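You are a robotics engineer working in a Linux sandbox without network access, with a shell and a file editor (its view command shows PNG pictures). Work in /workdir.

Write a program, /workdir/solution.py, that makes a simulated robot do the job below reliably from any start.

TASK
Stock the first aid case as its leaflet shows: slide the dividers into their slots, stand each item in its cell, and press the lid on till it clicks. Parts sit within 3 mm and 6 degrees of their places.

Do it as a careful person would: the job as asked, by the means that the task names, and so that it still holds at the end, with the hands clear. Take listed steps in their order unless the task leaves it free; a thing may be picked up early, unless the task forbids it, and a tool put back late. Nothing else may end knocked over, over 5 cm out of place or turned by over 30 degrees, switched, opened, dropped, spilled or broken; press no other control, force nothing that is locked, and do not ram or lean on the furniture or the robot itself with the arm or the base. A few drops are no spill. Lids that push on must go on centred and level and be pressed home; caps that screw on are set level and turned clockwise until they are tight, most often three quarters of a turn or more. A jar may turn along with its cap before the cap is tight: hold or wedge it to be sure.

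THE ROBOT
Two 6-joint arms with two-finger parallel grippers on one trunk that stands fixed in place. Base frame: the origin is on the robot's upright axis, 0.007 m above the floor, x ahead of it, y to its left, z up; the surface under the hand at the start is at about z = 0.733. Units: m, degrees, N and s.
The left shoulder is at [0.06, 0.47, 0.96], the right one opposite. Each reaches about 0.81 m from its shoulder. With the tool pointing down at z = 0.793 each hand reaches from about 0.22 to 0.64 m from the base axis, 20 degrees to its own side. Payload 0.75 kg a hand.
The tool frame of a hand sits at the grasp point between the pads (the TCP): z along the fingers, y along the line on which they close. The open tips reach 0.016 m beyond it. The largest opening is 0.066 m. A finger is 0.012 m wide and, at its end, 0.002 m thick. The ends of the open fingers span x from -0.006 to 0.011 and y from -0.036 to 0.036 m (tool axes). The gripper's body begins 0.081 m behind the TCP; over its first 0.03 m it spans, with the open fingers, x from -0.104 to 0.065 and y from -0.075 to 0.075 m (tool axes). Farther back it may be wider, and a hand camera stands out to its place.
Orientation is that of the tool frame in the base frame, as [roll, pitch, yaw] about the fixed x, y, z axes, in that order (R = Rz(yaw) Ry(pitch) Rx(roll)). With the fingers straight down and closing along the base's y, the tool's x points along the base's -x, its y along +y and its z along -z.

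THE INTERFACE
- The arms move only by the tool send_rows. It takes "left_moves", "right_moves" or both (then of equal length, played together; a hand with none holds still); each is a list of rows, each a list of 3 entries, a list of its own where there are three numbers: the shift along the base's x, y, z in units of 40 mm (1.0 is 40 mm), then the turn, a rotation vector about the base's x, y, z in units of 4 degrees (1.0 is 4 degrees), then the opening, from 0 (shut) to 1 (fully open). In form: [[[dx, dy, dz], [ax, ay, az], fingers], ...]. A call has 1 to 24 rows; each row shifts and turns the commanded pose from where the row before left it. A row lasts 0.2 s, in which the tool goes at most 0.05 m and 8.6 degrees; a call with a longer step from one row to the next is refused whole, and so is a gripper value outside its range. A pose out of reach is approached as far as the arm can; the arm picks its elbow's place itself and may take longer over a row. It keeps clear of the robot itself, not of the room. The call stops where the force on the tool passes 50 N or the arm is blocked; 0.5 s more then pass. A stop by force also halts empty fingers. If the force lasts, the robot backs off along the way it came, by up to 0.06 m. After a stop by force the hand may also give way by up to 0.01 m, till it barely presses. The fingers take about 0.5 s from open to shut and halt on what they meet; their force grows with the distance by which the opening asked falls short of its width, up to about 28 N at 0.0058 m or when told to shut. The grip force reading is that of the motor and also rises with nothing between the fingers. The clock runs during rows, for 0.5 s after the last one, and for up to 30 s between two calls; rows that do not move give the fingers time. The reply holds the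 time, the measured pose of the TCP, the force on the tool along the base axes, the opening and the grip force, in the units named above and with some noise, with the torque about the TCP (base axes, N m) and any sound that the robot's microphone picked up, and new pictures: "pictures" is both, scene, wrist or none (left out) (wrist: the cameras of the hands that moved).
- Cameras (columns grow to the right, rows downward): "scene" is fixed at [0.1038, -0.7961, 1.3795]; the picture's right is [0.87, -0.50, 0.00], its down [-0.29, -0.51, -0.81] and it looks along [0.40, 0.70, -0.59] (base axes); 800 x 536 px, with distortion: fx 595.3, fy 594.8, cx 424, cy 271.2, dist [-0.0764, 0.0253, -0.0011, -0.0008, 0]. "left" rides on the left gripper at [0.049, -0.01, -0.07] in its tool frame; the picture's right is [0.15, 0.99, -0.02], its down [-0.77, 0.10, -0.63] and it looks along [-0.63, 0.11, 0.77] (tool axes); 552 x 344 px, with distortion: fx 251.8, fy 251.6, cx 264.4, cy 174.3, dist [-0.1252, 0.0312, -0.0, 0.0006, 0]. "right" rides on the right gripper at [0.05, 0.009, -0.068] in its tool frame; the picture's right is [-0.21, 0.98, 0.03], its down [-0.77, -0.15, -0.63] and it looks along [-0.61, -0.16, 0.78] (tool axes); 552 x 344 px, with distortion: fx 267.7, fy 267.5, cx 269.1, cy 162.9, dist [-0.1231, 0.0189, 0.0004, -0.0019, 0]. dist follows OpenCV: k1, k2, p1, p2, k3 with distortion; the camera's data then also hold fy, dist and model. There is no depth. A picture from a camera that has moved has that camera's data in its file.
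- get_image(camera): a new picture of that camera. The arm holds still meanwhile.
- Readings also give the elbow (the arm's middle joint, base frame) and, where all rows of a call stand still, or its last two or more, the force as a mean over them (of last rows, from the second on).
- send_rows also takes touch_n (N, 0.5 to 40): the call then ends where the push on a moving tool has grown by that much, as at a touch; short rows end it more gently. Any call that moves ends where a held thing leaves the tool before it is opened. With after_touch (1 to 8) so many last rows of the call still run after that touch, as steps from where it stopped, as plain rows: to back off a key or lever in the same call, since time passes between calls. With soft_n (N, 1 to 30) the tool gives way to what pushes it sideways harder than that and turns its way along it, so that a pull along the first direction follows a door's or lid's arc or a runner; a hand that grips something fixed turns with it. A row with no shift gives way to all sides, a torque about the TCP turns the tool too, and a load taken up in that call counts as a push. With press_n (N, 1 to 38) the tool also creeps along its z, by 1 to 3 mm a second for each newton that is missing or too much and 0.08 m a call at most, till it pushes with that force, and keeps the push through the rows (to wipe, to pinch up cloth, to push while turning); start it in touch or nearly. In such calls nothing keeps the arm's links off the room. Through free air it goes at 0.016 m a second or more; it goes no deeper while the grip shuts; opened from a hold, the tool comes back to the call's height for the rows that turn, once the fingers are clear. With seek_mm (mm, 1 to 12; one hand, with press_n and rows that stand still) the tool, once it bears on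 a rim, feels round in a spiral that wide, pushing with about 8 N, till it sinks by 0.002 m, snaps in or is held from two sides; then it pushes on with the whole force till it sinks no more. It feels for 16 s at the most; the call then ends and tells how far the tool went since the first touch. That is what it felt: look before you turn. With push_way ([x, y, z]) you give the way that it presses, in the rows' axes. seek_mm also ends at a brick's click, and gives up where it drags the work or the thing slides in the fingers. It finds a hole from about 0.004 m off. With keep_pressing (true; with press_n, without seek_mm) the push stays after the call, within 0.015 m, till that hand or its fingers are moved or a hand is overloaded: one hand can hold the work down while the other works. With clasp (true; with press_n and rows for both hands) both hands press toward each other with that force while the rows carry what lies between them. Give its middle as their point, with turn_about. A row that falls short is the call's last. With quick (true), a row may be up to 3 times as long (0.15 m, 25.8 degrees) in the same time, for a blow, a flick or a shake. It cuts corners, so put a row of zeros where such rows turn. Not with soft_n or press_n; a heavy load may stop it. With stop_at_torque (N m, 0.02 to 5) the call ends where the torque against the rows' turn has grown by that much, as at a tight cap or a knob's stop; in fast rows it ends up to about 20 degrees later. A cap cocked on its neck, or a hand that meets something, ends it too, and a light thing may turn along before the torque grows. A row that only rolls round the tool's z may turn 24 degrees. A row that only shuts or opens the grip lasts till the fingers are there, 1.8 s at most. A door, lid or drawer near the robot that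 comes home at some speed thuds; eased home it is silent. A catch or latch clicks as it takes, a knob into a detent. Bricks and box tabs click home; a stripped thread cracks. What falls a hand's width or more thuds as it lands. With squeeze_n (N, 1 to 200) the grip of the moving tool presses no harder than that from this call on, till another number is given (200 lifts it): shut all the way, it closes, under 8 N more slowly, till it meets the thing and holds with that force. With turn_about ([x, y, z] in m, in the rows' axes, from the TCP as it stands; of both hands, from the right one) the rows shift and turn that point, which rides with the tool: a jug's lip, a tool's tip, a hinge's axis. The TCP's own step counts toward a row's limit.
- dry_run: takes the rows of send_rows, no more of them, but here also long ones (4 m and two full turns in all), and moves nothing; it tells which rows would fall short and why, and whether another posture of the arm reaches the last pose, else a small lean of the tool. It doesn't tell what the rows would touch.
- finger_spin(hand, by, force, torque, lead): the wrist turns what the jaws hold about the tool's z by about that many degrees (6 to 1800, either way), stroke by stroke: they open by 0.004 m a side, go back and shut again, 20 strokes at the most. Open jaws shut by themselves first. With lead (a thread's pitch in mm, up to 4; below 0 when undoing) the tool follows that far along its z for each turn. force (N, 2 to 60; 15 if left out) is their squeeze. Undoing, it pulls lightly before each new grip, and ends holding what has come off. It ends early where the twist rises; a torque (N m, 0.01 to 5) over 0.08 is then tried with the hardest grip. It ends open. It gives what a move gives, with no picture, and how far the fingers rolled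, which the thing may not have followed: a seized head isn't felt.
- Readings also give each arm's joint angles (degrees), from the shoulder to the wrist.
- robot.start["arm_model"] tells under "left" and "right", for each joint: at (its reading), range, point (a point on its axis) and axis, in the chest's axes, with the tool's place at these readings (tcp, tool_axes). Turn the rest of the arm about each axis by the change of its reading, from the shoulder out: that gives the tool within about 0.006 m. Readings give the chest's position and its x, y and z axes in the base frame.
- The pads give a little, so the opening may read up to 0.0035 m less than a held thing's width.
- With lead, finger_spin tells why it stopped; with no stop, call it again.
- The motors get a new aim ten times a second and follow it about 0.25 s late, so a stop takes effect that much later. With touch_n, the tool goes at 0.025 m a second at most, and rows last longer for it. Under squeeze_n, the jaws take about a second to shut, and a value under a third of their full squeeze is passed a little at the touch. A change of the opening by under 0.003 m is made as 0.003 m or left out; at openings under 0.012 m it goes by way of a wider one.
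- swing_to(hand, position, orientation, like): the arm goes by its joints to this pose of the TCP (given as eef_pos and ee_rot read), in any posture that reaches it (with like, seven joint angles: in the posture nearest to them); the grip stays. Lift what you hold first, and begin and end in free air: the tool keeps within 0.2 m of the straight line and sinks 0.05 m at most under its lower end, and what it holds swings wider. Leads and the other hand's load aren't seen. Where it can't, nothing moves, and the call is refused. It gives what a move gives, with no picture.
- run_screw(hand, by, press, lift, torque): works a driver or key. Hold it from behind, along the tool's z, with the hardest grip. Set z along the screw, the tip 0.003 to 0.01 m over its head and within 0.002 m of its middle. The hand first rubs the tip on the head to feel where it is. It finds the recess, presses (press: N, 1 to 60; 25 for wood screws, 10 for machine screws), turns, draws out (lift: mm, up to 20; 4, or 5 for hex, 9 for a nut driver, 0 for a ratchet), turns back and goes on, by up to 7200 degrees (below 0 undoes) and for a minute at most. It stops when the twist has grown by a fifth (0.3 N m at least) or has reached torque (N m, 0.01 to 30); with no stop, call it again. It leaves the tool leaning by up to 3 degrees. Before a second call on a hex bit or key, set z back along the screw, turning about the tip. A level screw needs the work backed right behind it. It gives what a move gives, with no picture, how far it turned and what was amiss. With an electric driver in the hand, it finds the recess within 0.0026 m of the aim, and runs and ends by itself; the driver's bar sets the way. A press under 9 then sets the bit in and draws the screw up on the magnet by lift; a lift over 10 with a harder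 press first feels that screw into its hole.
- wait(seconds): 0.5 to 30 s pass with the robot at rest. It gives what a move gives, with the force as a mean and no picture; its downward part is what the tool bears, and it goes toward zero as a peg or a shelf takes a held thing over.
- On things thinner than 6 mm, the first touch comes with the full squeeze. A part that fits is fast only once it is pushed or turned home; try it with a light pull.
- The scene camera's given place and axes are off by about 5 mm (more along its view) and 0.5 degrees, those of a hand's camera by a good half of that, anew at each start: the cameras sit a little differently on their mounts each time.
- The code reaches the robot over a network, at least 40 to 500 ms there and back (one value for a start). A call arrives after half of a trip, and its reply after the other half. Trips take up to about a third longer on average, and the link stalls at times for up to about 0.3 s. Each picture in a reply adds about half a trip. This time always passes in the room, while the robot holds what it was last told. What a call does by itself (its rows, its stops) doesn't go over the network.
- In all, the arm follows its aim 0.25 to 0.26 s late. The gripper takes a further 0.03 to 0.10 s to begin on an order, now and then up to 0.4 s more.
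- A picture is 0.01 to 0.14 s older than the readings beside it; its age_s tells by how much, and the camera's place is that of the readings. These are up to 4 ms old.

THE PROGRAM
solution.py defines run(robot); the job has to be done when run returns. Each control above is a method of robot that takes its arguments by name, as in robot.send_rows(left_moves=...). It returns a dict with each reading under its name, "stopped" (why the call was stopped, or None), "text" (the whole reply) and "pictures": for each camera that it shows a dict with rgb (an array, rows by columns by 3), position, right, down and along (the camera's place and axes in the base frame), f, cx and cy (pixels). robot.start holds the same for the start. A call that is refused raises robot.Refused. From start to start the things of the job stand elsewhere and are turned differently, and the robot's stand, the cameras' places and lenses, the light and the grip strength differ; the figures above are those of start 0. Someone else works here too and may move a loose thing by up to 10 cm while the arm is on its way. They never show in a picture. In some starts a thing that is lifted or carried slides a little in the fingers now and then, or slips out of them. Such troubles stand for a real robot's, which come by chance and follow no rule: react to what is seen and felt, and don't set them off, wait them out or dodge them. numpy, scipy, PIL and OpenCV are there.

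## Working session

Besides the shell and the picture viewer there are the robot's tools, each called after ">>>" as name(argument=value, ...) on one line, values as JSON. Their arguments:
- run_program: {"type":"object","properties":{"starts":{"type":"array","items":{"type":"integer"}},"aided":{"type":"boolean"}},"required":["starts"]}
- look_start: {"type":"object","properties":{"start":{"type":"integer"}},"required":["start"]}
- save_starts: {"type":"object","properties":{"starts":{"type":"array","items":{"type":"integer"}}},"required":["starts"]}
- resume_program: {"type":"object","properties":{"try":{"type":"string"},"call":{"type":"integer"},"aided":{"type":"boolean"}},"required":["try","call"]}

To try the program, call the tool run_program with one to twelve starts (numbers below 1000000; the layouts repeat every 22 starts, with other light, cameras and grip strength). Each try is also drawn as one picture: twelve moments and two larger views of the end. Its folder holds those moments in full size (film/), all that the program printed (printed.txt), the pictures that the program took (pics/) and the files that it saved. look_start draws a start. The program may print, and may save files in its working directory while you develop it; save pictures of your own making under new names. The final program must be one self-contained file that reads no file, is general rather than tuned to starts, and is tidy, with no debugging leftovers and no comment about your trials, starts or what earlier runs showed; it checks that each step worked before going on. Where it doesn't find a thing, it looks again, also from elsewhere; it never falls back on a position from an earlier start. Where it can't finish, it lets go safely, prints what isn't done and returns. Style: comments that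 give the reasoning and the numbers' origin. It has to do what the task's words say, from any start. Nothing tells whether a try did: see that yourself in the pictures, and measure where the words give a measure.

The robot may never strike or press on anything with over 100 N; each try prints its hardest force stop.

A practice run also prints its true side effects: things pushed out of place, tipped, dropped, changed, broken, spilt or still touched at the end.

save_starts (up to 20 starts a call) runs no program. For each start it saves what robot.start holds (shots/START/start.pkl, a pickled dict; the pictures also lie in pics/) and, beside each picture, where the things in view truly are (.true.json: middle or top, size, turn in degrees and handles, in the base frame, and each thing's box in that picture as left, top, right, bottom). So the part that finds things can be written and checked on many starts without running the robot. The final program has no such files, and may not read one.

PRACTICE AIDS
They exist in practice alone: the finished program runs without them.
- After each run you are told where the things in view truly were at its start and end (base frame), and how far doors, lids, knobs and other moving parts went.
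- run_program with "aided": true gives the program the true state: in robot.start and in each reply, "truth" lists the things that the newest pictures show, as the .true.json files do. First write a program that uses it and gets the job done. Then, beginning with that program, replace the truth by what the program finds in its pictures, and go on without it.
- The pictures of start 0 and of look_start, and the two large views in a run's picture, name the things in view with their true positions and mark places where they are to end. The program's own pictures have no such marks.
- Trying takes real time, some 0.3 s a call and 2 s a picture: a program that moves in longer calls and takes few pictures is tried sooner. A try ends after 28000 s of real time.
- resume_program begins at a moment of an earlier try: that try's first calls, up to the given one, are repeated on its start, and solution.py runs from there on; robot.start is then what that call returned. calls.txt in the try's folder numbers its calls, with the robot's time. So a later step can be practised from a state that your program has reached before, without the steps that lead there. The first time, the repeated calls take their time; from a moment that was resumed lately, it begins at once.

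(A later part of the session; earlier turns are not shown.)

```bash
cd /workdir && sed -n 900,1330p solution.py
```

```text
                                               pictures='none' if rows else pictures))
            except self.robot.Refused as refusal:
                raise Stuck(f'the robot refused a move ({refusal})') from None
            if self.reply['stopped'] or 'out of reach' in self.reply['text']:
                self.rebase()
                return False
        if free:
            self.learn(moved=((self.angles - before) * self.way > 0.06 * DEG)
                       | (np.abs(self.angles - before) > 3 * DEG))
        return True

    def learn(self, moved):
        """Each call ends some 0.6 mm and 0.2 degrees off; a joint that stuck tells little."""
        command, terms = self.lead(self.angles)
        sticking = self.chain.forward(self.angles)[1] * np.where(moved, 0.1, [.15, .8, .4, .2, .2, .2]) * DEG
        noise = np.diag(spread(0.6 * MM, 0.2 * DEG) ** 2) + sticking @ sticking.T
        miss = step_to(command, self.command)
        self.lag.loosen(slice(0, 6), spread(0.1 * MM, 0.02 * DEG))
        if self.lag.surprise(terms, miss, noise) > 12:      # not friction: the commanded pose has jumped
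            self.lag.loosen(slice(0, 6), spread(3 * MM, 0.7 * DEG))
        else:
            self.lag.update(terms, miss, noise)

    def bear(self, weight):
        """Expects a load of very roughly so many newtons from now on."""
        self.lag.covariance[-1] = self.lag.covariance[:, -1] = 0
        self.lag.mean[-1], self.lag.covariance[-1, -1] = weight, weight ** 2

    def rebase(self):
        """After a stop the robot's commanded pose is the measured one."""
        self.command = self.reading
        self.lag.loosen(slice(0, 6), spread(5 * MM, 1 * DEG))


class Arm(Drive):
    """An arm in true poses: its joints' zeros and its camera's mount are found from the pictures."""

    def __init__(self, robot, side):
        super().__init__(robot, side)
        self.sign = 1 if side == 'left' else -1
        self.zeros, self.white, self.mount = np.zeros(6), np.ones(3), None
        self.held = None                        # the part in the fingers, in the tool's frame
        self.tried = []                         # poses in which it has tried to hold the present part
        self.ajar, self.clamp = OPEN, 0.0       # the fingers' gap before the last grip, and after it
        self.view()

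    def true_pose(self, angles):
        return self.chain.forward(angles + self.zeros)[0]

    @property
    def tool(self):
        return self.true_pose(self.angles)

    @property
    def home(self):
        """High and aside; what the hand holds stays upright."""
        return hand_pose((0.30, self.sign * 0.48, 1.05), 0, lean_of(self.tool) if self.held else -22 * DEG)

    def move(self, *goals, pace=0.035, **options):
        """Goes through the poses in straight lines, by `pace` a row. False if the robot stopped it."""
        legs = [self.chain.line(*ends, pace) for ends in zip((self.tool, *goals), goals)]
        moved = self.play(self.chain.angles(np.concatenate(legs)) - self.zeros, **options)
        if self.held and not moved:
            self.grip(self.held.squeeze)
        if self.held and self.gap < 0.5 * self.clamp:
            name, self.held = self.held.name, None
            self.bear(0)
            raise Mishap(f'the {name} has slipped from the fingers')
        return moved

    def cross(self, *goals, **options):
        """A move through free air, where only a stalled shoulder should stop the arm."""
        if not self.move(*goals, **options):
            self.draw_in()
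            raise Mishap(f'the {self.side} arm was stopped on its way')

    def miss(self, goal):
        """How far the fingers' ends are from where the pose has them: across, and upward."""
        x, y, z = carry(self.tool, TIP) - carry(goal, TIP)
        return np.array([np.hypot(x, y), z])

    def feel(self, goal, pace=0.008, **options):
        """A move that may meet something; the soft arm then stays behind, and the answer is False."""
        moved = self.move(goal, pace=pace, free=False, **options)
        return moved and np.all(self.miss(goal) < 6 * MM)

    def settle(self, goal, across, upward=3 * MM, free=True):
        """Where the arm has stopped too far off it takes new run-ups, since friction holds the joints."""
        for _ in range(4):
            if np.all(np.abs(self.miss(goal)) < (across, upward)) or not self.chain.reaches(goal):
                break
            self.move(raised(goal, 8 * MM), goal, pace=0.008, free=free)

    def centre(self, goal, within):
        """Brings the fingers to rest on both sides of the pose, so that they won't push what they close on.

        The command jitters by half a mm from call to call, but friction holds a relaxed arm still.
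        """
        for leeway in np.linspace(1, 2, 7):
            self.relax()
            if abs(carry(inverse(goal) @ self.tool, TIP)[1]) < leeway * within:
                break
            self.move(raised(goal, 8 * MM), goal, pace=0.008)

    def draw_in(self):
        """Far out, a heavy load can stall the shoulder. So the arm folds slowly, if need be wrist first."""
        for _ in range(5):
            before = self.angles
            if self.chain.lever(self.tool) < EASY_LEVER:
                return
            self.play(before + np.array([0, -7, 7, 0, 0, 0]) * DEG, free=False, stride=5 * MM)
            if self.angles[1] > before[1] - 3 * DEG:
                self.play(self.angles + np.array([0, 0, -4, 0, 12, 0]) * DEG, free=False, stride=5 * MM)

    def press(self, forces, until):
        """Pushes straight down with each of these forces in turn, till the condition holds."""
        angles, borne = self.angles.copy(), np.zeros(3)
        for force in forces:
            angles += SOFTNESS * (self.chain.forward(self.angles)[1][:3].T @ (borne - force * UP))
            if until() or not self.play(angles, free=False, stride=4 * MM):
                break
            borne = self.force * [0.6, 0.6, 1]      # sideways, much of the reading is friction
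        self.relax()

    def relax(self):
        """Takes off the push, so that the arm doesn't spring on when it lets go."""
        self.way = np.zeros(6)
        self.play(self.angles, free=False, stride=0.01)

    def grip(self, squeeze):
        """Under a light squeeze the fingers creep, so this waits till they stand."""
        self.ajar, self.opening, before = self.opening or self.ajar, 0.0, np.inf
        while before - self.gap > 1.5 * MM:
            before = self.gap
            self.play([], free=False, squeeze_n=squeeze)

    def release(self):
        """Opens as far as before the grip."""
        self.held, self.opening = None, self.opening or self.ajar
        self.bear(0)
        self.play([], free=False)

    @property
    def clicked(self):
        return 'snap' in self.heard or 'click' in self.heard

    def skin(self, *gaps, load=True):
        """Points on the hand, on its fingers at each of these gaps, and on its load."""
        wedge, root = make_fingers(0).solids[2:]
        finger = np.r_[skin_of((wedge,), 3 * MM), skin_of((root,), 7 * MM)]
        points = [(finger + [0, gap / 2, 0]) * [1, side, 1] for gap in gaps for side in (-1, 1)]
        points += [skin_of(HAND, 12 * MM), carry(self.mount, skin_of(CAMERA, 6 * MM))]
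        if self.held and load:
            points.append(carry(self.held.frame, skin_of(self.held.solids, 10 * MM)))
        return np.concatenate(points)

    def view(self):
        """The picture that came with the last reply."""
        picture = self.reply['pictures'][self.side]
        if self.mount is None:
            axes = Rotation.from_matrix(np.transpose([picture[axis] for axis in ('right', 'down', 'along')]))
            self.mount = inverse(self.reading) @ pose(picture['position'], axes.as_matrix())
        self.last_view = View(self, picture)
        return self.last_view

    def find_mount(self, views):
        """Corrects the camera's given place, some mm off, by where it sees the open fingers."""
        for view in views:
            view.refresh(tool=np.eye(4))
        guesses = [views[0].fingers.at(pose((x * MM, 0, z * MM))) for x in (-2, 2) for z in (-3, 3)]
        freedom = np.diag(spread(5 * MM, 0.2 * DEG))
        fit = max((Fit(guess, views, (), freedom, (24, 24, 12, 6, 3, 2)) for guess in guesses),
                  key=lambda fit: fit.support)
        if fit.support > 0.7:
            self.mount = inverse(fit.thing.frame) @ self.mount
        for view in views:
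            view.refresh()
        return fit.support > 0.7


# ----------------------------------------------------------------------------
# The case, which also serves as the target that both arms are calibrated on
# ----------------------------------------------------------------------------

JOLTED = np.diag([5 * MM, 5 * MM, 4 * MM, 0.8 * DEG, 0.8 * DEG, 2 * DEG])


class CaseTracker:
    """Where the case is, and the zeros of the twelve joints that make all views of it agree.

    The case stands level, so it also gives the true vertical and the table's height. Till it has been seen,
    it is looked for ahead of the robot, on a table of the usual height.
    """

    def __init__(self, arms):
        self.arms = arms
        self.seated = {}        # for each seat that is filled, the part as it sits in the case
        zeros = np.tile([1, 1, 1.2, 2.2, 2.2, 2.2], 2) * DEG
        self.estimate = Estimate(np.r_[np.zeros(12), 0.5, 0.08, 0.74, -90 * DEG], np.r_[zeros, 1, 1, 8 * MM, 1])
        self.publish()

    @property
    def table(self):
        return self.estimate.mean[14]

    def publish(self):
        self.case = CASE.at(upright(*self.estimate.mean[12:]))
        for arm, zeros in zip(self.arms, self.estimate.mean[:12].reshape(2, 6)):
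            arm.zeros = zeros.copy()

    def doubt(self, shift, turn, frame=None):
        """The case may have been moved by so much, from where it was or from this pose."""
        if frame is not None:
            self.estimate.mean[[12, 13, 15]] = *frame[:2, 3], yaw_of(frame)
        self.estimate.loosen(slice(12, 16), [shift, shift, 0, turn])
        self.publish()

    def contents(self, frame):
        return [part.at(frame @ part.frame) for part in self.seated.values()]

    def fit(self, view, frame, others, reaches=(3, 2)):
        return Fit(CASE.at(frame), [view], [*others, *self.contents(frame)], ANYHOW, reaches)

    def match(self, view, frame, others, margin=0.005):
        """The best fit near this pose. The ribs repeat, so one unit to either side is tried too."""
        frame = best_fit(CASE.at(frame), [view], [*others, *self.contents(frame)], JOLTED).thing.frame
        fit = self.fit(view, frame, others)
        while True:
            beside = [self.fit(view, fit.thing.frame @ pose((side * PITCH * MM, 0, 0)), others) for side in (-1, 1)]
            best = max(beside, key=lambda fit: fit.quality)
            if best.quality < fit.quality + margin:
                return fit
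            fit = best

    def search(self, view, half_width, others):
        """The best fits so far around; an arm not yet calibrated sees the case higher or lower."""
        scan, yaws = Scan([view], self.case.place, half_width), yaw_of(self.case.frame) + np.arange(-60, 61, 3) * DEG
        guesses = [guess.frame for height in self.table + np.array([-14, 0, 14]) * MM
                   for guess in scan.candidates(CASE.at(pose((0, 0, height))), yaws, 3)]
        fits = sorted((self.fit(view, guess, others, (6, 4, 2)) for guess in guesses),
                      key=lambda fit: fit.quality * fit.count ** 0.5)
        return [self.match(view, fit.thing.frame, others) for fit in fits[-2:] if fit.count > 80]

    def absorb(self, view, fit):
        """Takes in a sighting, unless it has the case off the table or tilted."""
        tool, jacobian = view.arm.chain.forward(view.angles + view.arm.zeros)
        lever = np.eye(6)
        lever[:3, 3:] = np.cross(np.eye(3), fit.thing.place - tool[:3, 3]).T
        terms = np.zeros((6, 16))
        first = 6 * self.arms.index(view.arm)
        terms[:, first:first + 6] = -lever @ jacobian
        terms[[0, 1, 2, 5], [12, 13, 14, 15]] = 1
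        noise = fit.covariance + lever @ np.diag(spread(0.5 * MM, 0.15 * DEG) ** 2) @ lever.T
        miss = step_to(self.case.frame, fit.thing.frame)
        if self.estimate.surprise(terms, miss, noise) > 6:      # it has been moved
            self.doubt(0.05, 20 * DEG)
        if self.estimate.surprise(terms, miss, noise) > 14:
            return False
        self.estimate.update(terms, miss, noise)
        self.publish()
        view.refresh()
        return True


# ----------------------------------------------------------------------------
# The leaflet
# ----------------------------------------------------------------------------

def seat_at(row, units):
    """The pose, in the case, of a part whose middle is so many units from the row's left end."""
    return pose(np.array([(units - UNITS / 2) * PITCH, row * ROW, FLOOR]) * MM)


def read_drawing(view, leaflet):
    """The dividers and the items, each at its seat, from the drawing; None if it isn't clear.

    The items fill both rows from end to end, so the order is sought whose colours fit best.
    """
    def shade(xs, ys):
        points = np.stack(np.meshgrid(xs, ys, 0.0), -1)[:, :, 0] * PANEL_SCALE
        rgb, shown = view.rectified(carry(leaflet.frame @ PANEL, points))
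        return rgb.mean((0, 1)), shown.mean()

    light, visible = shade(np.linspace(-0.12, 0.12, 60), np.linspace(-0.06, 0.06, 30))
    lengths = {item.name: int(np.ceil(item.size[0] / MM / PITCH)) for item in ITEMS}

    @functools.lru_cache(maxsize=None)
    def cell(item, filled):
        row, first = (FAR, NEAR)[filled // UNITS], filled % UNITS
        last = first + lengths[item.name]
        seat, steps = seat_at(row, (first + last) / 2), np.linspace(-0.31, 0.31, 9)
        ink = shade(seat[0, 3] + steps * item.size[0], seat[1, 3] + steps * item.size[1])[0] / light
        misfit = np.sum((ink - INKS[item.colour]) ** 2) if last <= UNITS else np.inf
        return misfit, (item.at(seat),) + (DIVIDER.at(seat_at(row, last)),) * (last < UNITS)

    @functools.lru_cache(maxsize=None)
    def best(items, filled):
        orders = [(cell(item, filled), best(items - {item}, filled + lengths[item.name])) for item in items]
        return min(((one[0] + rest[0], one[1] + rest[1]) for one, rest in orders),
                   key=lambda order: order[0], default=(0, ()))

    misfit, seats = best(frozenset(ITEMS), 0)
    if misfit > 0.3 or visible < 0.97:
        return None
    # The fingers sink into the soft roll, so they wouldn't pass its neighbour: it is the first item to go in.
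    return sorted(seats, key=lambda seat: (seat.kind is not DIVIDER, not seat.soft))


# ----------------------------------------------------------------------------
# Planning: what the hand would touch, how to hold a part, and where to put the case
# ----------------------------------------------------------------------------

class Terrain:
    """The heights of all that stands on the table. The hand comes from above, so that is enough."""

    CORNER, CELLS = np.array([0.0, -0.85]), (640, 1130)
    MARGINS = GRID * np.array([1, 2, 4, 8, 16])

    def __init__(self, ground, things):
        heights = np.full(self.CELLS, ground, np.float32)
        for window, tops in map(self.patch, things):
            heights[window] = np.maximum(heights[window], tops)
        self.bare, self.levels = heights <= np.float32(ground), []
        for growth in np.diff(self.MARGINS, prepend=0):
            disc = cv2.getStructuringElement(cv2.MORPH_ELLIPSE, (2 * round(growth / GRID) + 1,) * 2)
            heights = cv2.dilate(heights, disc) + np.float32(growth)
            self.levels.append(heights.ravel())

    @classmethod
    def cells(cls, points):
        return np.clip(((points[..., :2] - cls.CORNER) / GRID + 0.5).astype(int), 0, np.subtract(cls.CELLS, 1))

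    @classmethod
    @functools.lru_cache(maxsize=64)
    def patch(cls, thing):
        cells = cls.cells(carry(thing.frame, thing.corners))
        window = tuple(map(slice, cells.min(0), cells.max(0) + 1))
        places = np.moveaxis(np.mgrid[window], 0, -1) * GRID + cls.CORNER - thing.place[:2]
        rays = unit(np.dstack([places, np.full(places.shape[:2], -1000)]).reshape(-1, 3))
        eye = thing.place + 1000 * UP
        return window, (eye[2] - cast([thing], eye, rays)[0]).reshape(places.shape[:2])

    def distances(self):
        return (ndimage.distance_transform_edt(self.bare) - ndimage.distance_transform_edt(~self.bare)) * GRID

    def room(self, frames, points):
        """For each frame, how far these points of it are from all things, as seen from above."""
        cells = self.cells(points @ frames[:, :2, :3].swapaxes(1, 2) + frames[:, None, :2, 3])
        return self.distances[cells[..., 0], cells[..., 1]].min(1)

    def clearance(self, frames, points):
        """For each frame, the widest of the margins by which all these points of it stay clear."""
        frames = np.reshape(frames, (-1, 4, 4)).astype(np.float32)
        moved = (points.astype(np.float32) @ frames[:, :3, :3].swapaxes(1, 2) + frames[:, None, :3, 3]).reshape(-1, 3)
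        cells, near = self.cells(moved) @ [self.CELLS[1], 1], np.arange(len(moved))
        out = np.full(len(frames), self.MARGINS[-1])
        for heights, less in zip(self.levels[::-1], [*self.MARGINS[-2::-1], 0]):
            near = near[moved[near, 2] < heights[cells[near]]]
            out[near // len(points)] = less
        return out


def strain(arm, weight, tools):
    """How hard it is on the shoulder to hold this weight in each pose of the tool."""
    return weight * (np.maximum(arm.chain.lever(tools) - EASY_LEVER, 0) / 0.07) ** 2


def effort(arm, part, tools):
    """How awkward it is to hold the part in each pose of the tool; infinite out of reach.

    Upright holds are the surest, and what has been tried in vain is shunned.
    """
    lean, sideways = lean_of(tools), np.arcsin(np.clip(tools[..., 2, 1], -1, 1))
    out = np.full(lean.shape, np.inf)
    fair = (np.abs(lean) < 53 * DEG) & (np.abs(sideways) < 35 * DEG)
    if fair.any():
        tools = tools[fair]
        slack, roll = arm.chain.slack(tools), arm.chain.angles(tools)[:, 5]
        costs = np.exp(-np.abs(slack) / (6 * DEG)) + 0.3 * (roll / np.pi) ** 2 + strain(arm, part.weight, tools)
        for tried in arm.tried:
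            costs += 1.5 * np.exp(-np.sum(((tools - tried) / [0.4, 0.4, 0.4, 0.05]) ** 2, (1, 2)))
        out[fair] = np.where(slack > 0, costs, np.inf)
    return out + (lean / (40 * DEG)) ** 2 + (sideways / (20 * DEG)) ** 2


def grip_costs(arm, part, frame, terrain):
    """For each turn of the part at this pose and each grip, how awkward or cramped that is for the hand."""
    flat = np.ptp(carry(frame, part.corners)[:, 2]) < 10 * MM       # the fingers may then touch the ground
    tools = (raised(frame, 10 * MM * flat) @ part.turns)[:, None] @ part.grips
    costs = effort(arm, part, tools) + part.drawbacks / 2
    for opening in np.unique(part.openings):
        chosen = np.isfinite(costs) & (part.openings == opening)
        shut = part.widths[part.openings == opening].min() - part.kind.give
        with np.errstate(divide='ignore'):
            costs[chosen] += 2 * MM / terrain.clearance(tools[chosen], arm.skin(opening, shut))
    return costs


Move = collections.namedtuple('Move', 'cost arm thing origin grip width opening goal last')


def plan_move(arms, thing, goal, terrain, stops=()):
    """The first move on the thing's easiest way to the goal. It may be set down at stops to change the grip."""
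    frames = [thing.frame, goal, *stops]
    costs = np.array([[grip_costs(arm, thing, frame, terrain) for arm in arms] for frame in frames])
    least = costs.min(2)
    totals, nexts = csgraph.dijkstra(np.array([(row + least).min((1, 2)) for row in least]) + 3,
                                     indices=1, return_predecessors=True)
    after = max(nexts[0], 1)
    arm, grip = np.unravel_index((least[0] + least[after]).argmin(), least.shape[1:])
    origin, goal = (frames[end] @ thing.turns[costs[end, arm, :, grip].argmin()] for end in (0, after))
    return Move(totals[0], arms[arm], thing, origin, thing.grips[grip], thing.widths[grip],
                thing.openings[grip], goal, after == 1)


def free_places(table, trays, things, borders):
    """The roomiest level places, on the trays or between them."""
    rims, room = (Terrain(0, group).distances for group in (trays, things))
    places = np.moveaxis(np.indices(Terrain.CELLS), 0, -1) * GRID + Terrain.CORNER
    room = np.min([room, 1.5 * np.abs(rims), -1.5 * (places @ borders[:, :2].T + borders[:, 2]).max(2)], 0)
    room = np.minimum(room, 0.09) - 0.02 * places[..., 0]       # of equal ones, the nearest
    while room.max() > 0.04:
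        cell = np.unravel_index(room.argmax(), room.shape)
        yield np.r_[places[cell], table + TRAY_FLOOR * (rims[cell] < 0)]
        room[np.linalg.norm(places - places[cell], axis=2) < 0.12] = 0


def part_way(origin, goals, share):
    """Upright poses that lie by this share on the way from the origin to each goal."""
    yaws = yaw_of(origin) + share * wrap(np.arctan2(goals[..., 1, 0], goals[..., 0, 0]) - yaw_of(origin))
```

```bash
cd /workdir && sed -n 1330,1740p solution.py
```

```text
    yaws = yaw_of(origin) + share * wrap(np.arctan2(goals[..., 1, 0], goals[..., 0, 0]) - yaw_of(origin))
    out = origin + share * (goals - origin)
    out[..., :3, :3] = Rotation.from_rotvec(yaws[..., None] * UP).as_matrix()
    return out


FOOT = np.array([(x, y, 0) for x in np.linspace(-0.128, 0.128, 21) for y in np.linspace(-0.067, 0.067, 11)
                 if abs(x) > 0.127 or abs(y) > 0.066])      # points round the case's foot


def plan_station(case, tasks, terrain, borders):
    """Where to slide the case so that the tasks (arm, seated part) are easiest; None if it may stay.

    The shoulders are so far apart that the far slots are mostly out of the right arm's reach.
    """
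    steps = np.arange(-0.24, 0.25, 0.012)
    frames = np.array([upright(*case.place, yaw_of(case.frame) + turn) for turn in np.arange(-30, 91, 6) * DEG])
    frames = frames[:, None].repeat(len(steps) ** 2, 1)
    frames[..., :2, 3] += list(itertools.product(steps, steps))
    frames = frames.reshape(-1, 4, 4)

    def overhang(points):
        moved = points @ frames[:, :2, :3].swapaxes(1, 2) + frames[:, None, :2, 3]
        return (moved @ borders[:, :2].T + borders[:, 2]).max((1, 2))

    frames = frames[overhang(np.zeros((1, 3))) < -0.035]       # its weight stays well over the table
    frames = frames[terrain.room(frames, FOOT) > 8 * MM]
    for share in np.arange(0.2, 1, 0.2):                        # a slide can bend so far round a corner
        frames = frames[terrain.room(part_way(case.frame, frames, share), FOOT) > -25 * MM]
    costs = (12 * MM / terrain.room(frames, FOOT)) ** 2 + (np.maximum(overhang(FOOT), 0) / 0.05) ** 2
    costs += 2 * np.linalg.norm(frames[:, :3, 3] - case.place, axis=1)
    frames, costs = np.r_[[case.frame], frames], np.r_[-0.6, costs]     # a small gain isn't worth a move
    efforts = np.minimum([least_effort(frames, *task) for task in tasks], 20)
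    costs += np.mean(efforts, 0) + np.max(efforts, 0)
    return frames[costs.argmin()] if costs.argmin() else None


def plan_slide(origin, goal, terrain):
    """Poses of the case, some 20 mm or 8 degrees apart, that lead to the goal along the middle of gaps."""
    count = np.ceil(max(np.linalg.norm(step_to(origin, goal).reshape(2, 3), axis=1) / (0.02, 8 * DEG)))
    shifts = np.array([pose((x * MM, y * MM, 0)) for x in range(-14, 15, 2) for y in range(-14, 15, 2)])
    way = [origin]
    for left in np.arange(count, 1, -1):
        frames = shifts @ part_way(way[-1], goal, 1 / left)
        costs = np.exp(-terrain.room(frames, FOOT) / (6 * MM)) + np.sum((shifts[:, :3, 3] / 0.02) ** 2, 1)
        way.append(frames[costs.argmin()])
    return way[1:] + [goal]


def easiest(costs, arms, thing, goal):
    """The move to this very pose that has the least of the costs (for each arm, turn and grip)."""
    arm, turn, grip = np.unravel_index(np.argmin(costs), np.shape(costs))
    return Move(np.min(costs), arms[arm], thing, thing.frame @ thing.turns[turn], thing.grips[grip],
                thing.widths[grip], thing.openings[grip], goal @ thing.turns[turn], True)


def plan_haul(arms, case, way, terrain):
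    """The move that takes the case along the whole way most easily."""
    return easiest([grip_costs(arm, case, case.frame, terrain)
                    + np.max([effort(arm, case, (frame @ case.turns)[:, None] @ case.grips) for frame in way], 0)
                    for arm in arms], arms, case, way[-1])


def plan_shift(arms, thing, goal, terrain):
    """The easiest move that turns the thing no more than it must."""
    return easiest([sum(grip_costs(arm, thing, end, terrain) for end in (thing.frame, goal)) for arm in arms],
                   arms, thing, goal)


def least_effort(frames, arm, part):
    """For each of these poses of the case, the effort of the easiest grip on the seated part."""
    tools = (part.frame @ part.turns[::len(part.turns) // 2, None] @ part.grips[part.plain]).reshape(-1, 4, 4)
    return effort(arm, part, frames[:, None] @ tools).min(1)


# ----------------------------------------------------------------------------
# What is known of the table, and the looking that it takes
# ----------------------------------------------------------------------------

# Ways to look at a place: slant from the vertical, bearing from the shoulder's, and roll (degrees).
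SIGHTS = np.array(list(itertools.product(range(5, 66, 10), range(-75, 76, 15), range(-60, 61, 15))))
ALL_ROUND = [(20, 0, 0), (45, -40, 40), (30, -30, -50), (45, 40, -40), (30, 30, 50)]
FROM_ABOVE = [(5, 0, 0), (25, -45, 15), (25, 45, -15)]
NUDGED = np.diag([4 * MM, 4 * MM, 2 * MM, 0.5 * DEG, 0.5 * DEG, 3 * DEG])
SHIFTED = np.diag([4 * MM, 4 * MM, 3 * MM, 0, 0, 5 * DEG])
TUMBLED = np.diag([5 * MM, 5 * MM, 6 * MM, 10 * DEG, 10 * DEG, 6 * DEG])


class Bench:
    def __init__(self, robot):
        self.left, self.right = self.arms = [Arm(robot, side) for side in ('left', 'right')]
        self.tracker = CaseTracker(self.arms)
        self.unseen = [UNSEEN.at(self.case.frame)]
        self.trays, self.leaflet = [], []
        self.seats = []         # all parts as they are to sit in the case, in the order of the work
        self.seated = self.tracker.seated
        self.loose = []         # parts that have been found and aren't in their seats
        self.gripped = set()    # the kinds of part that the fingers have closed on
        self.borders = None     # of the part of the table that is known to be there
        self.at_work = list(self.arms)

    @property
    def case(self):
        return self.tracker.case

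    @property
    def empty_seats(self):
        return [seat for seat in self.seats if seat not in self.seated]

    @property
    def missing(self):
        return (collections.Counter(seat.kind for seat in self.empty_seats)
                - collections.Counter(thing.kind for thing in self.loose))

    @property
    def free_arms(self):
        return [arm for arm in self.arms if not arm.held]

    def is_outside(self, thing):
        return self.case.distance([thing.place])[0] > 0.01

    def hiders(self, without=None):
        things = self.case, *self.tracker.contents(self.case.frame), *self.loose, *self.leaflet
        return [thing for thing in things if thing is not without]

    def terrain(self, without=None):
        return Terrain(self.tracker.table, [DECK, *self.hiders(without), *self.trays, *self.unseen])

    def park(self, arm):
        up = arm.chain.within_reach(raised(arm.tool, max(0, self.tracker.table + 0.2 - arm.tool[2, 3])))
        arm.cross(up, arm.home)
        self.at_work.remove(arm)

    def has_room(self, arm, tool):
        return arm.chain.reaches(tool) and self.terrain().clearance(tool, arm.skin(arm.gap, load=False))[0] > 0

    def travel(self, arm, goal, **options):
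        """Goes up, across at the least height that clears everything, and down. One arm works at a time."""
        for other in set(self.at_work) - {arm}:
            self.park(other)
        self.at_work = [arm]
        terrain, skin = self.terrain(), arm.skin(max(arm.gap, arm.opening))
        slip = 0.015 if arm.held else 0         # with the margin, as far as a load can slide down in the fingers
        for height in max(arm.tool[2, 3], goal[2, 3]) + np.arange(0, 0.2, 0.015):
            ends = [arm.chain.within_reach(raised(end, height - end[2, 3])) for end in (arm.tool, goal)]
            if terrain.clearance(raised(arm.chain.line(*ends, 0.012), -slip), skin).min() > 0.02:
                break
        corners = [corner for corner, end in zip(ends, (arm.tool, goal)) if corner[2, 3] > end[2, 3] + MM]
        arm.cross(*corners, goal, **options)

    def look(self, arm, place, distance, sight):
        """A view of the place, taken as nearly in the given way as the arm can."""
        axis = unit(TIP / 2 - arm.mount[:3, 3])         # the line of sight between the fingers
        plumb = pose(turn=unit(np.cross(UP, DOWN @ axis)) * np.arccos(axis[2]))[:3, :3] @ DOWN
        bearing = np.arctan2(*(place - arm.chain.shoulder)[1::-1])
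        slant, turn, roll = SIGHTS.T * DEG
        tools = np.tile(np.eye(4), (5, len(SIGHTS), 1, 1))
        tools[..., :3, :3] = Rotation.from_euler('ZYZ', np.c_[bearing + turn, -slant, roll]).as_matrix() @ plumb
        stretches = np.array([[1], [1.15], [1.3], [1.55], [1.9]])
        aims = arm.mount[:3, 3] + axis * stretches * distance
        tools[..., :3, 3] = place - np.einsum('knij,kj->kni', tools[..., :3, :3], aims)
        costs = np.sum(((SIGHTS - sight) / [20, 45, 45]) ** 2, 1) + ((stretches - 1) / 0.3) ** 2
        fair = arm.chain.slack(tools) > 2 * DEG
        tools = tools[fair][np.argsort(costs[fair])]
        terrain, skin = self.terrain(), arm.skin(OPEN)
        for tool in tools:
            if terrain.clearance(tool, skin)[0] > 0.02:
                arm.opening = OPEN
                self.travel(arm, tool, pictures='wrist')
                return arm.view()
        return None

    def looks(self, arm, place, distance, sights):
        return (view for sight in sights if (view := self.look(arm, place, distance, sight)))

    def sight_case(self, view, wide=False):
        """The case's pose as this view has it, or None. A `wide` search needs all of it in view."""
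        held = view.arm.held
        others = self.loose + ([held.sign.at(view.tool @ held.frame)] if held else [])
        fit = self.tracker.match(view, self.case.frame, others, 0.005 if wide else 0.06)
        if wide:
            if fit.support < 0.66:
                fit = max([fit, *self.tracker.search(view, 0.33, others)], key=lambda fit: fit.quality)
            found = fit.support > 0.58 and fit.count > 100
        else:
            self.tracker.doubt(2 * MM, 1 * DEG)
            found = fit.support > 0.5 and np.linalg.norm(fit.thing.place - self.case.place) < 16 * MM
        if found and fit.count > 50 and self.tracker.absorb(view, fit):
            return Fit(self.case, [view], fit.others, NUDGED, (4, 3, 2)).thing.frame
        return None

    def find_case(self):
        for arm in sorted(self.free_arms, key=lambda arm: arm not in self.at_work):
            for view in self.looks(arm, self.case.middle, 0.3, FROM_ABOVE):
                before = self.case.place
                if self.sight_case(view, wide=True) is not None and np.linalg.norm(self.case.place - before) < 0.015:
                    return
        raise Mishap('the case is not to be seen')

    def calibrate(self, arm):
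        """Finds the camera's mount and white, and the joints' zeros, in views of the case all round."""
        views, whites = [], []
        mounted = False
        for sight in ALL_ROUND[:1] + ALL_ROUND * 2:
            view = self.look(arm, self.case.middle, 0.26 if views else 0.36, sight)
            mounted = mounted or view and arm.find_mount([view])
            if view and mounted and self.sight_case(view, wide=True) is not None:
                views.append(view)
                rgb = covered(view, self.case)['white'] * arm.white
                rgb = rgb[rgb.max(1) < 248]
                rgb = rgb[rgb.sum(1) >= np.median(rgb.sum(1))]
                whites.append(np.median(rgb / rgb.mean(1, keepdims=True), 0))
                arm.white = np.median(whites, 0)
                self.unseen = [UNSEEN.at(self.case.frame)]
                if len(views) > len(ALL_ROUND):
                    for view in views:
                        view.refresh()
                    return views
        raise Mishap(f'the case is not to be seen from the {arm.side} hand')

    def spot(self, thing, views):
        """The best fit of a big thing that stands on the table, within 20 cm and 40 degrees of its pose."""
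        yaws = yaw_of(thing.frame) + np.arange(-40, 41, 2) * DEG
        guesses = Scan(views, thing.place, 0.33).candidates(thing.at(pose(self.tracker.table * UP)), yaws, 24)
        return max((Fit(guess, views, self.hiders(), ON_TABLE, (12, 8, 4, 3)) for guess in (thing, *guesses)
                    if np.linalg.norm(guess.place - thing.place) < 0.2), key=lambda fit: fit.evidence)

    def measure_tray(self, tray, views):
        """The trays come in various sizes, so each side is shifted to where the views confirm it best."""
        frame = raised(tray.frame, self.tracker.table - tray.place[2])
        sides = np.transpose(span(tray.size[:2] / MM))
        for side in np.eye(4).reshape(4, 2, 2):
            sides = max((sides + by * side for by in range(-24, 25, 3)), key=lambda sides: Fit(
                make_tray(*sides).at(frame), views, self.loose, 0.02 * ON_TABLE, (3,)).support)
        return make_tray(*sides).at(frame)

    def read_leaflet(self, views):
        """The parts at their seats, once two views of the drawing agree on them."""
        guess, readings = LEAFLET.at(self.case.frame @ pose((0, 0.2, 0))), []
        for sight in ((55, 0, 0), (55, -30, 0), (45, 30, 0)):
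            views += self.looks(self.right, guess.place + 0.05 * UP, 0.3, [sight])
            fit = self.spot(guess, views)
            if fit.support > 0.7:
                break
        self.leaflet = [fit.thing]
        for arm in self.right, self.left:
            sights = (55, 0, 0), (45, arm.sign * 30, 0), (35, 0, 15), (55, -arm.sign * 30, 0)
            for view in self.looks(arm, (fit.thing.frame @ PANEL)[:3, 3], 0.2, sights):
                close = Fit(fit.thing, [view], (), np.diag(spread(3 * MM, 0.5 * DEG)), (6, 3, 2))
                if close.support > 0.6 and (seats := read_drawing(view, close.thing)):
                    readings.append([seat.name for seat in seats])
                    if readings[-1] in readings[:-1]:
                        return seats
        raise Mishap('the leaflet cannot be read')

    def recognise(self, parts, views, place, fallen=False, least=0.0):
        """Adds such missing parts as the views show round the place, in this quality, to the loose ones."""
        scan, fits, parts = Scan(views, place, 0.26), [], list(filter(self.missing.get, parts))
        for part in dict.fromkeys(parts + [part.squeezed for part in parts if part in self.gripped]):
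            # What has fallen may lie on any face, also in the case or on top of it.
            rests = [raised(rest, height * MM) for rest in part.rests for height in (0, 18, RIM)]
            for rest in rests if fallen else rests[:1]:
                yaws = np.arange(0, 360 if tilt_of(rest) else 180 if len(part.turns) == 2 else 1, 5) * DEG
                resting = part.at(raised(rest, self.tracker.table + TRAY_FLOOR))
                for guess in scan.candidates(resting, yaws, 4 + sum(seat.kind is part.kind for seat in self.seats)):
                    fits.append(best_fit(guess, views, self.hiders(), TUMBLED if fallen else SHIFTED))
        for fit in sorted(fits, key=lambda fit: -fit.quality):
            thing, inner, others = fit.thing, fit.thing.inner_points, self.hiders()
            # No two things are in one place, and a thin divider mustn't be found again just beside itself.
            overlaps = (other.distance(inner) < (5 if other.name == thing.name else 1) * MM for other in others)
            if self.missing[thing.kind] and all(overlap.mean() < 0.2 for overlap in overlaps):
                if fallen and self.is_outside(thing) and tilt_of(thing.frame) < 7 * DEG:        # it can't float
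                    standing = upright(*thing.place[:2], self.tracker.table + TRAY_FLOOR, yaw_of(thing.frame))
                    thing = best_fit(thing.at(standing), views, others, SHIFTED).thing
                fit = Fit(thing, views, others, SHIFTED, (3, 2))
                sign = Fit(thing.sign.at(fit.thing.frame), views, others, SHIFTED, (2,))    # the lid's body is faint
                if sign.confirmed and sign.count > 40 and fit.support + sign.support > 1 and sign.quality > least:
                    self.loose.append(fit.thing)

    def survey(self):
        """Finds the case, the leaflet behind it, and the trays with the parts to its right and left."""
        self.trays, self.leaflet, self.loose = [], [], []
        for arm in list(self.at_work):
            self.park(arm)
        self.calibrate(self.left)
        self.seats = self.read_leaflet(self.calibrate(self.right)) + [LID.at(LID_SEAT)]
        for arm, parts in ((self.right, [DIVIDER, LID]), (self.left, ITEMS)):
            tray = TRAYS[arm.side].at(self.case.frame @ pose((-arm.sign * 0.31, -0.05, 0)))
            views = list(self.looks(arm, tray.place, 0.38, FROM_ABOVE[:1]))
            tray = self.spot(tray, views).thing
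            views += self.looks(arm, carry(tray.frame, [0, -tray.size[1] / 5, 0]), 0.3, FROM_ABOVE)
            self.recognise(parts, views, tray.place)
            middle = np.mean([thing.place for thing in self.loose if thing.kind in parts] or [tray.place], 0)
            tray = self.spot(tray.at(pose(middle - tray.place) @ tray.frame), views).thing
            if np.linalg.norm(tray.place - middle) > 0.12:
                raise Mishap(f'no tray shows under the parts on the {arm.side}')
            self.trays.append(self.measure_tray(tray, views))
        # The trays stand on the table, so all that lies between them is table too.
        corners = np.concatenate([carry(thing.frame, thing.corners) for thing in (*self.trays, self.case)])
        self.borders = ConvexHull(corners[:, :2]).equations

    def search(self, near):
        """Looks for the missing parts: first near the place, then on the trays, then farther out."""
        places = [near, *(tray.place for tray in self.trays), self.case.place]
        places += [place + (x, y, 0) for place in places[:3] for x, y in ((0, 0.15), (0, -0.15))]
        for place in places:
            if not self.missing:
                return
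            place = np.r_[place[:2], self.tracker.table]
            arm = min(self.free_arms, key=lambda arm: np.linalg.norm(place - arm.chain.shoulder))
            if not (views := list(self.looks(arm, place, 0.3, FROM_ABOVE))):
                continue
            # Whatever moved one part may have moved its neighbours and their tray.
            for thing in [thing for thing in self.loose if np.linalg.norm(thing.place - place) < 0.2]:
                fit = best_fit(thing, views, self.hiders(thing), NUDGED)
                if fit.count > 40:
                    self.loose.remove(thing)
                    self.loose += [fit.thing] * bool(fit.confirmed)
            for k, tray in enumerate(self.trays):
                if np.linalg.norm(tray.place - place) < 0.2 and (fit := self.spot(tray, views)).support > 0.55:
                    self.trays[k] = fit.thing
            # A box on its side fits fairly as one that stands; but among many poses some fit fairly by chance.
            for fallen, least in (False, 0.62), (True, 0.42), (False, 0):
                self.recognise(self.missing, views, place, fallen, least)


# ----------------------------------------------------------------------------
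# The job
# ----------------------------------------------------------------------------

# By how much a held part may be off, about the fingers' ends, if it has stayed as gripped and if it hasn't.
UNMOVED = np.array([0.7, 0.4, 0.7, 0.6, 0.8, 0.8]) * spread(MM, DEG)
SLID = np.array([3, 0.4, 3, 2, 4, 1.5]) * spread(MM, DEG)
IN_SEAT = np.diag([3 * MM, 3 * MM, 0.7 * MM, 1 * DEG, 1 * DEG, 3 * DEG])
BULGE = np.array([0.65 * MM, 0, 0])     # by which the soft roll squeezes out to the fingers' thicker side
TOLERANCE = 3 * MM


def sits(fit, seat, allowed):
    """Whether the part is seen so near its seat, and a degree inside the six that the task allows."""
    x, y, z = fit.thing.middle - seat.middle
    turn = wrap(yaw_of(fit.thing.frame), np.pi) if len(seat.turns) == 2 else 0
    return (fit.confirmed and np.linalg.norm([x, y, max(z, 0)]) < allowed      # nothing sinks into the floor
            and np.hypot(tilt_of(fit.thing.frame), turn) < 5 * DEG)


def likeliest(fits):
    """The best of these fits, each given with the merit that its kind of pose has beforehand."""
    return max(fits, key=lambda entry: entry[0].merit + entry[1])[0]


def is_near(thing, goal):
    """Whether this is an item that stands in the goal's cell, turned as it is to be."""
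    return thing.kind in ITEMS and np.abs(carry(goal - thing.frame, thing.corners)).max() < 12 * MM


class Job(Bench):
    def __init__(self, robot):
        super().__init__(robot)
        self.tries = collections.Counter()      # for each seat
        self.stations = {}                      # where the case was left for each arm's stage of the work
        self.taken_from = None                  # the poses of part and tool at the last grip

    def bring_case(self):
        """Slides the case to where the next stage is easy: the dividers, or the items and the lid."""
        seats = [seat for seat in self.empty_seats if seat.kind is DIVIDER] or self.empty_seats
        tasks = [(self.left if seat.kind in ITEMS else self.right, seat) for seat in seats]
        last = self.stations.get(seats[0].kind is DIVIDER)
        if last is not None and np.abs(carry(last, FOOT) - carry(self.case.frame, FOOT)).max() < 0.02:
            return
        # A touch on their tray topples the dividers, so it is given a wider berth.
        berth = self.trays[0].at(pose((0, 7 * MM * (seats[0].kind is DIVIDER), 0)) @ self.trays[0].frame)
        obstacles = Terrain(0, [*self.trays, berth, *self.leaflet, *filter(self.is_outside, self.loose)])
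        for _ in range(5):
            station = plan_station(self.case, tasks, obstacles, self.borders)
            way = [] if station is None else plan_slide(self.case.frame, station, obstacles)
            terrain = self.terrain(without=self.case)
            while way and np.isinf((move := plan_haul(self.free_arms, self.case, way, terrain)).cost):
                del way[-2:]
            if not way:
                break
            self.slide_case(move, way)
            self.find_case()
        self.stations[seats[0].kind is DIVIDER] = self.case.frame

    def slide_case(self, move, way):
        """The case twists in the fingers and the arm trails, so each leg starts from a new sighting."""
        arm, grip = move.arm, inverse(self.case.frame) @ move.origin @ move.grip
        arm.opening = move.opening
        self.travel(arm, raised(self.case.frame @ grip, 0.05), pictures='wrist', squeeze_n=CASE.squeeze)
        calibration = copy.deepcopy(self.tracker.estimate)      # views from so near would only spoil it
        seen = self.sight_case(arm.view())
        if seen is None:
            return
        tool = seen @ grip
        arm.move(raised(tool, 0.025), pace=0.012)
        if arm.feel(tool):
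            arm.grip(CASE.squeeze)
            for goal in way + way[-1:]:
                tool = goal @ inverse(raised(self.case.frame, goal[2, 3] - self.tracker.table)) @ tool
                if arm.gap < 2 * MM or not arm.chain.reaches(tool):
                    break
                moved = arm.move(tool, pace=0.008, free=False, stride=5 * MM, pictures='wrist')
                self.tracker.doubt(4 * MM, 3 * DEG, arm.tool @ inverse(grip))
                if self.sight_case(arm.view()) is None or not moved or arm.miss(tool).max() > 0.015:
                    break
                grip = inverse(self.case.frame) @ arm.tool
            arm.relax()
            arm.release()
        self.tracker.estimate = calibration
        self.tracker.doubt(0.01, 5 * DEG, self.case.frame)
```

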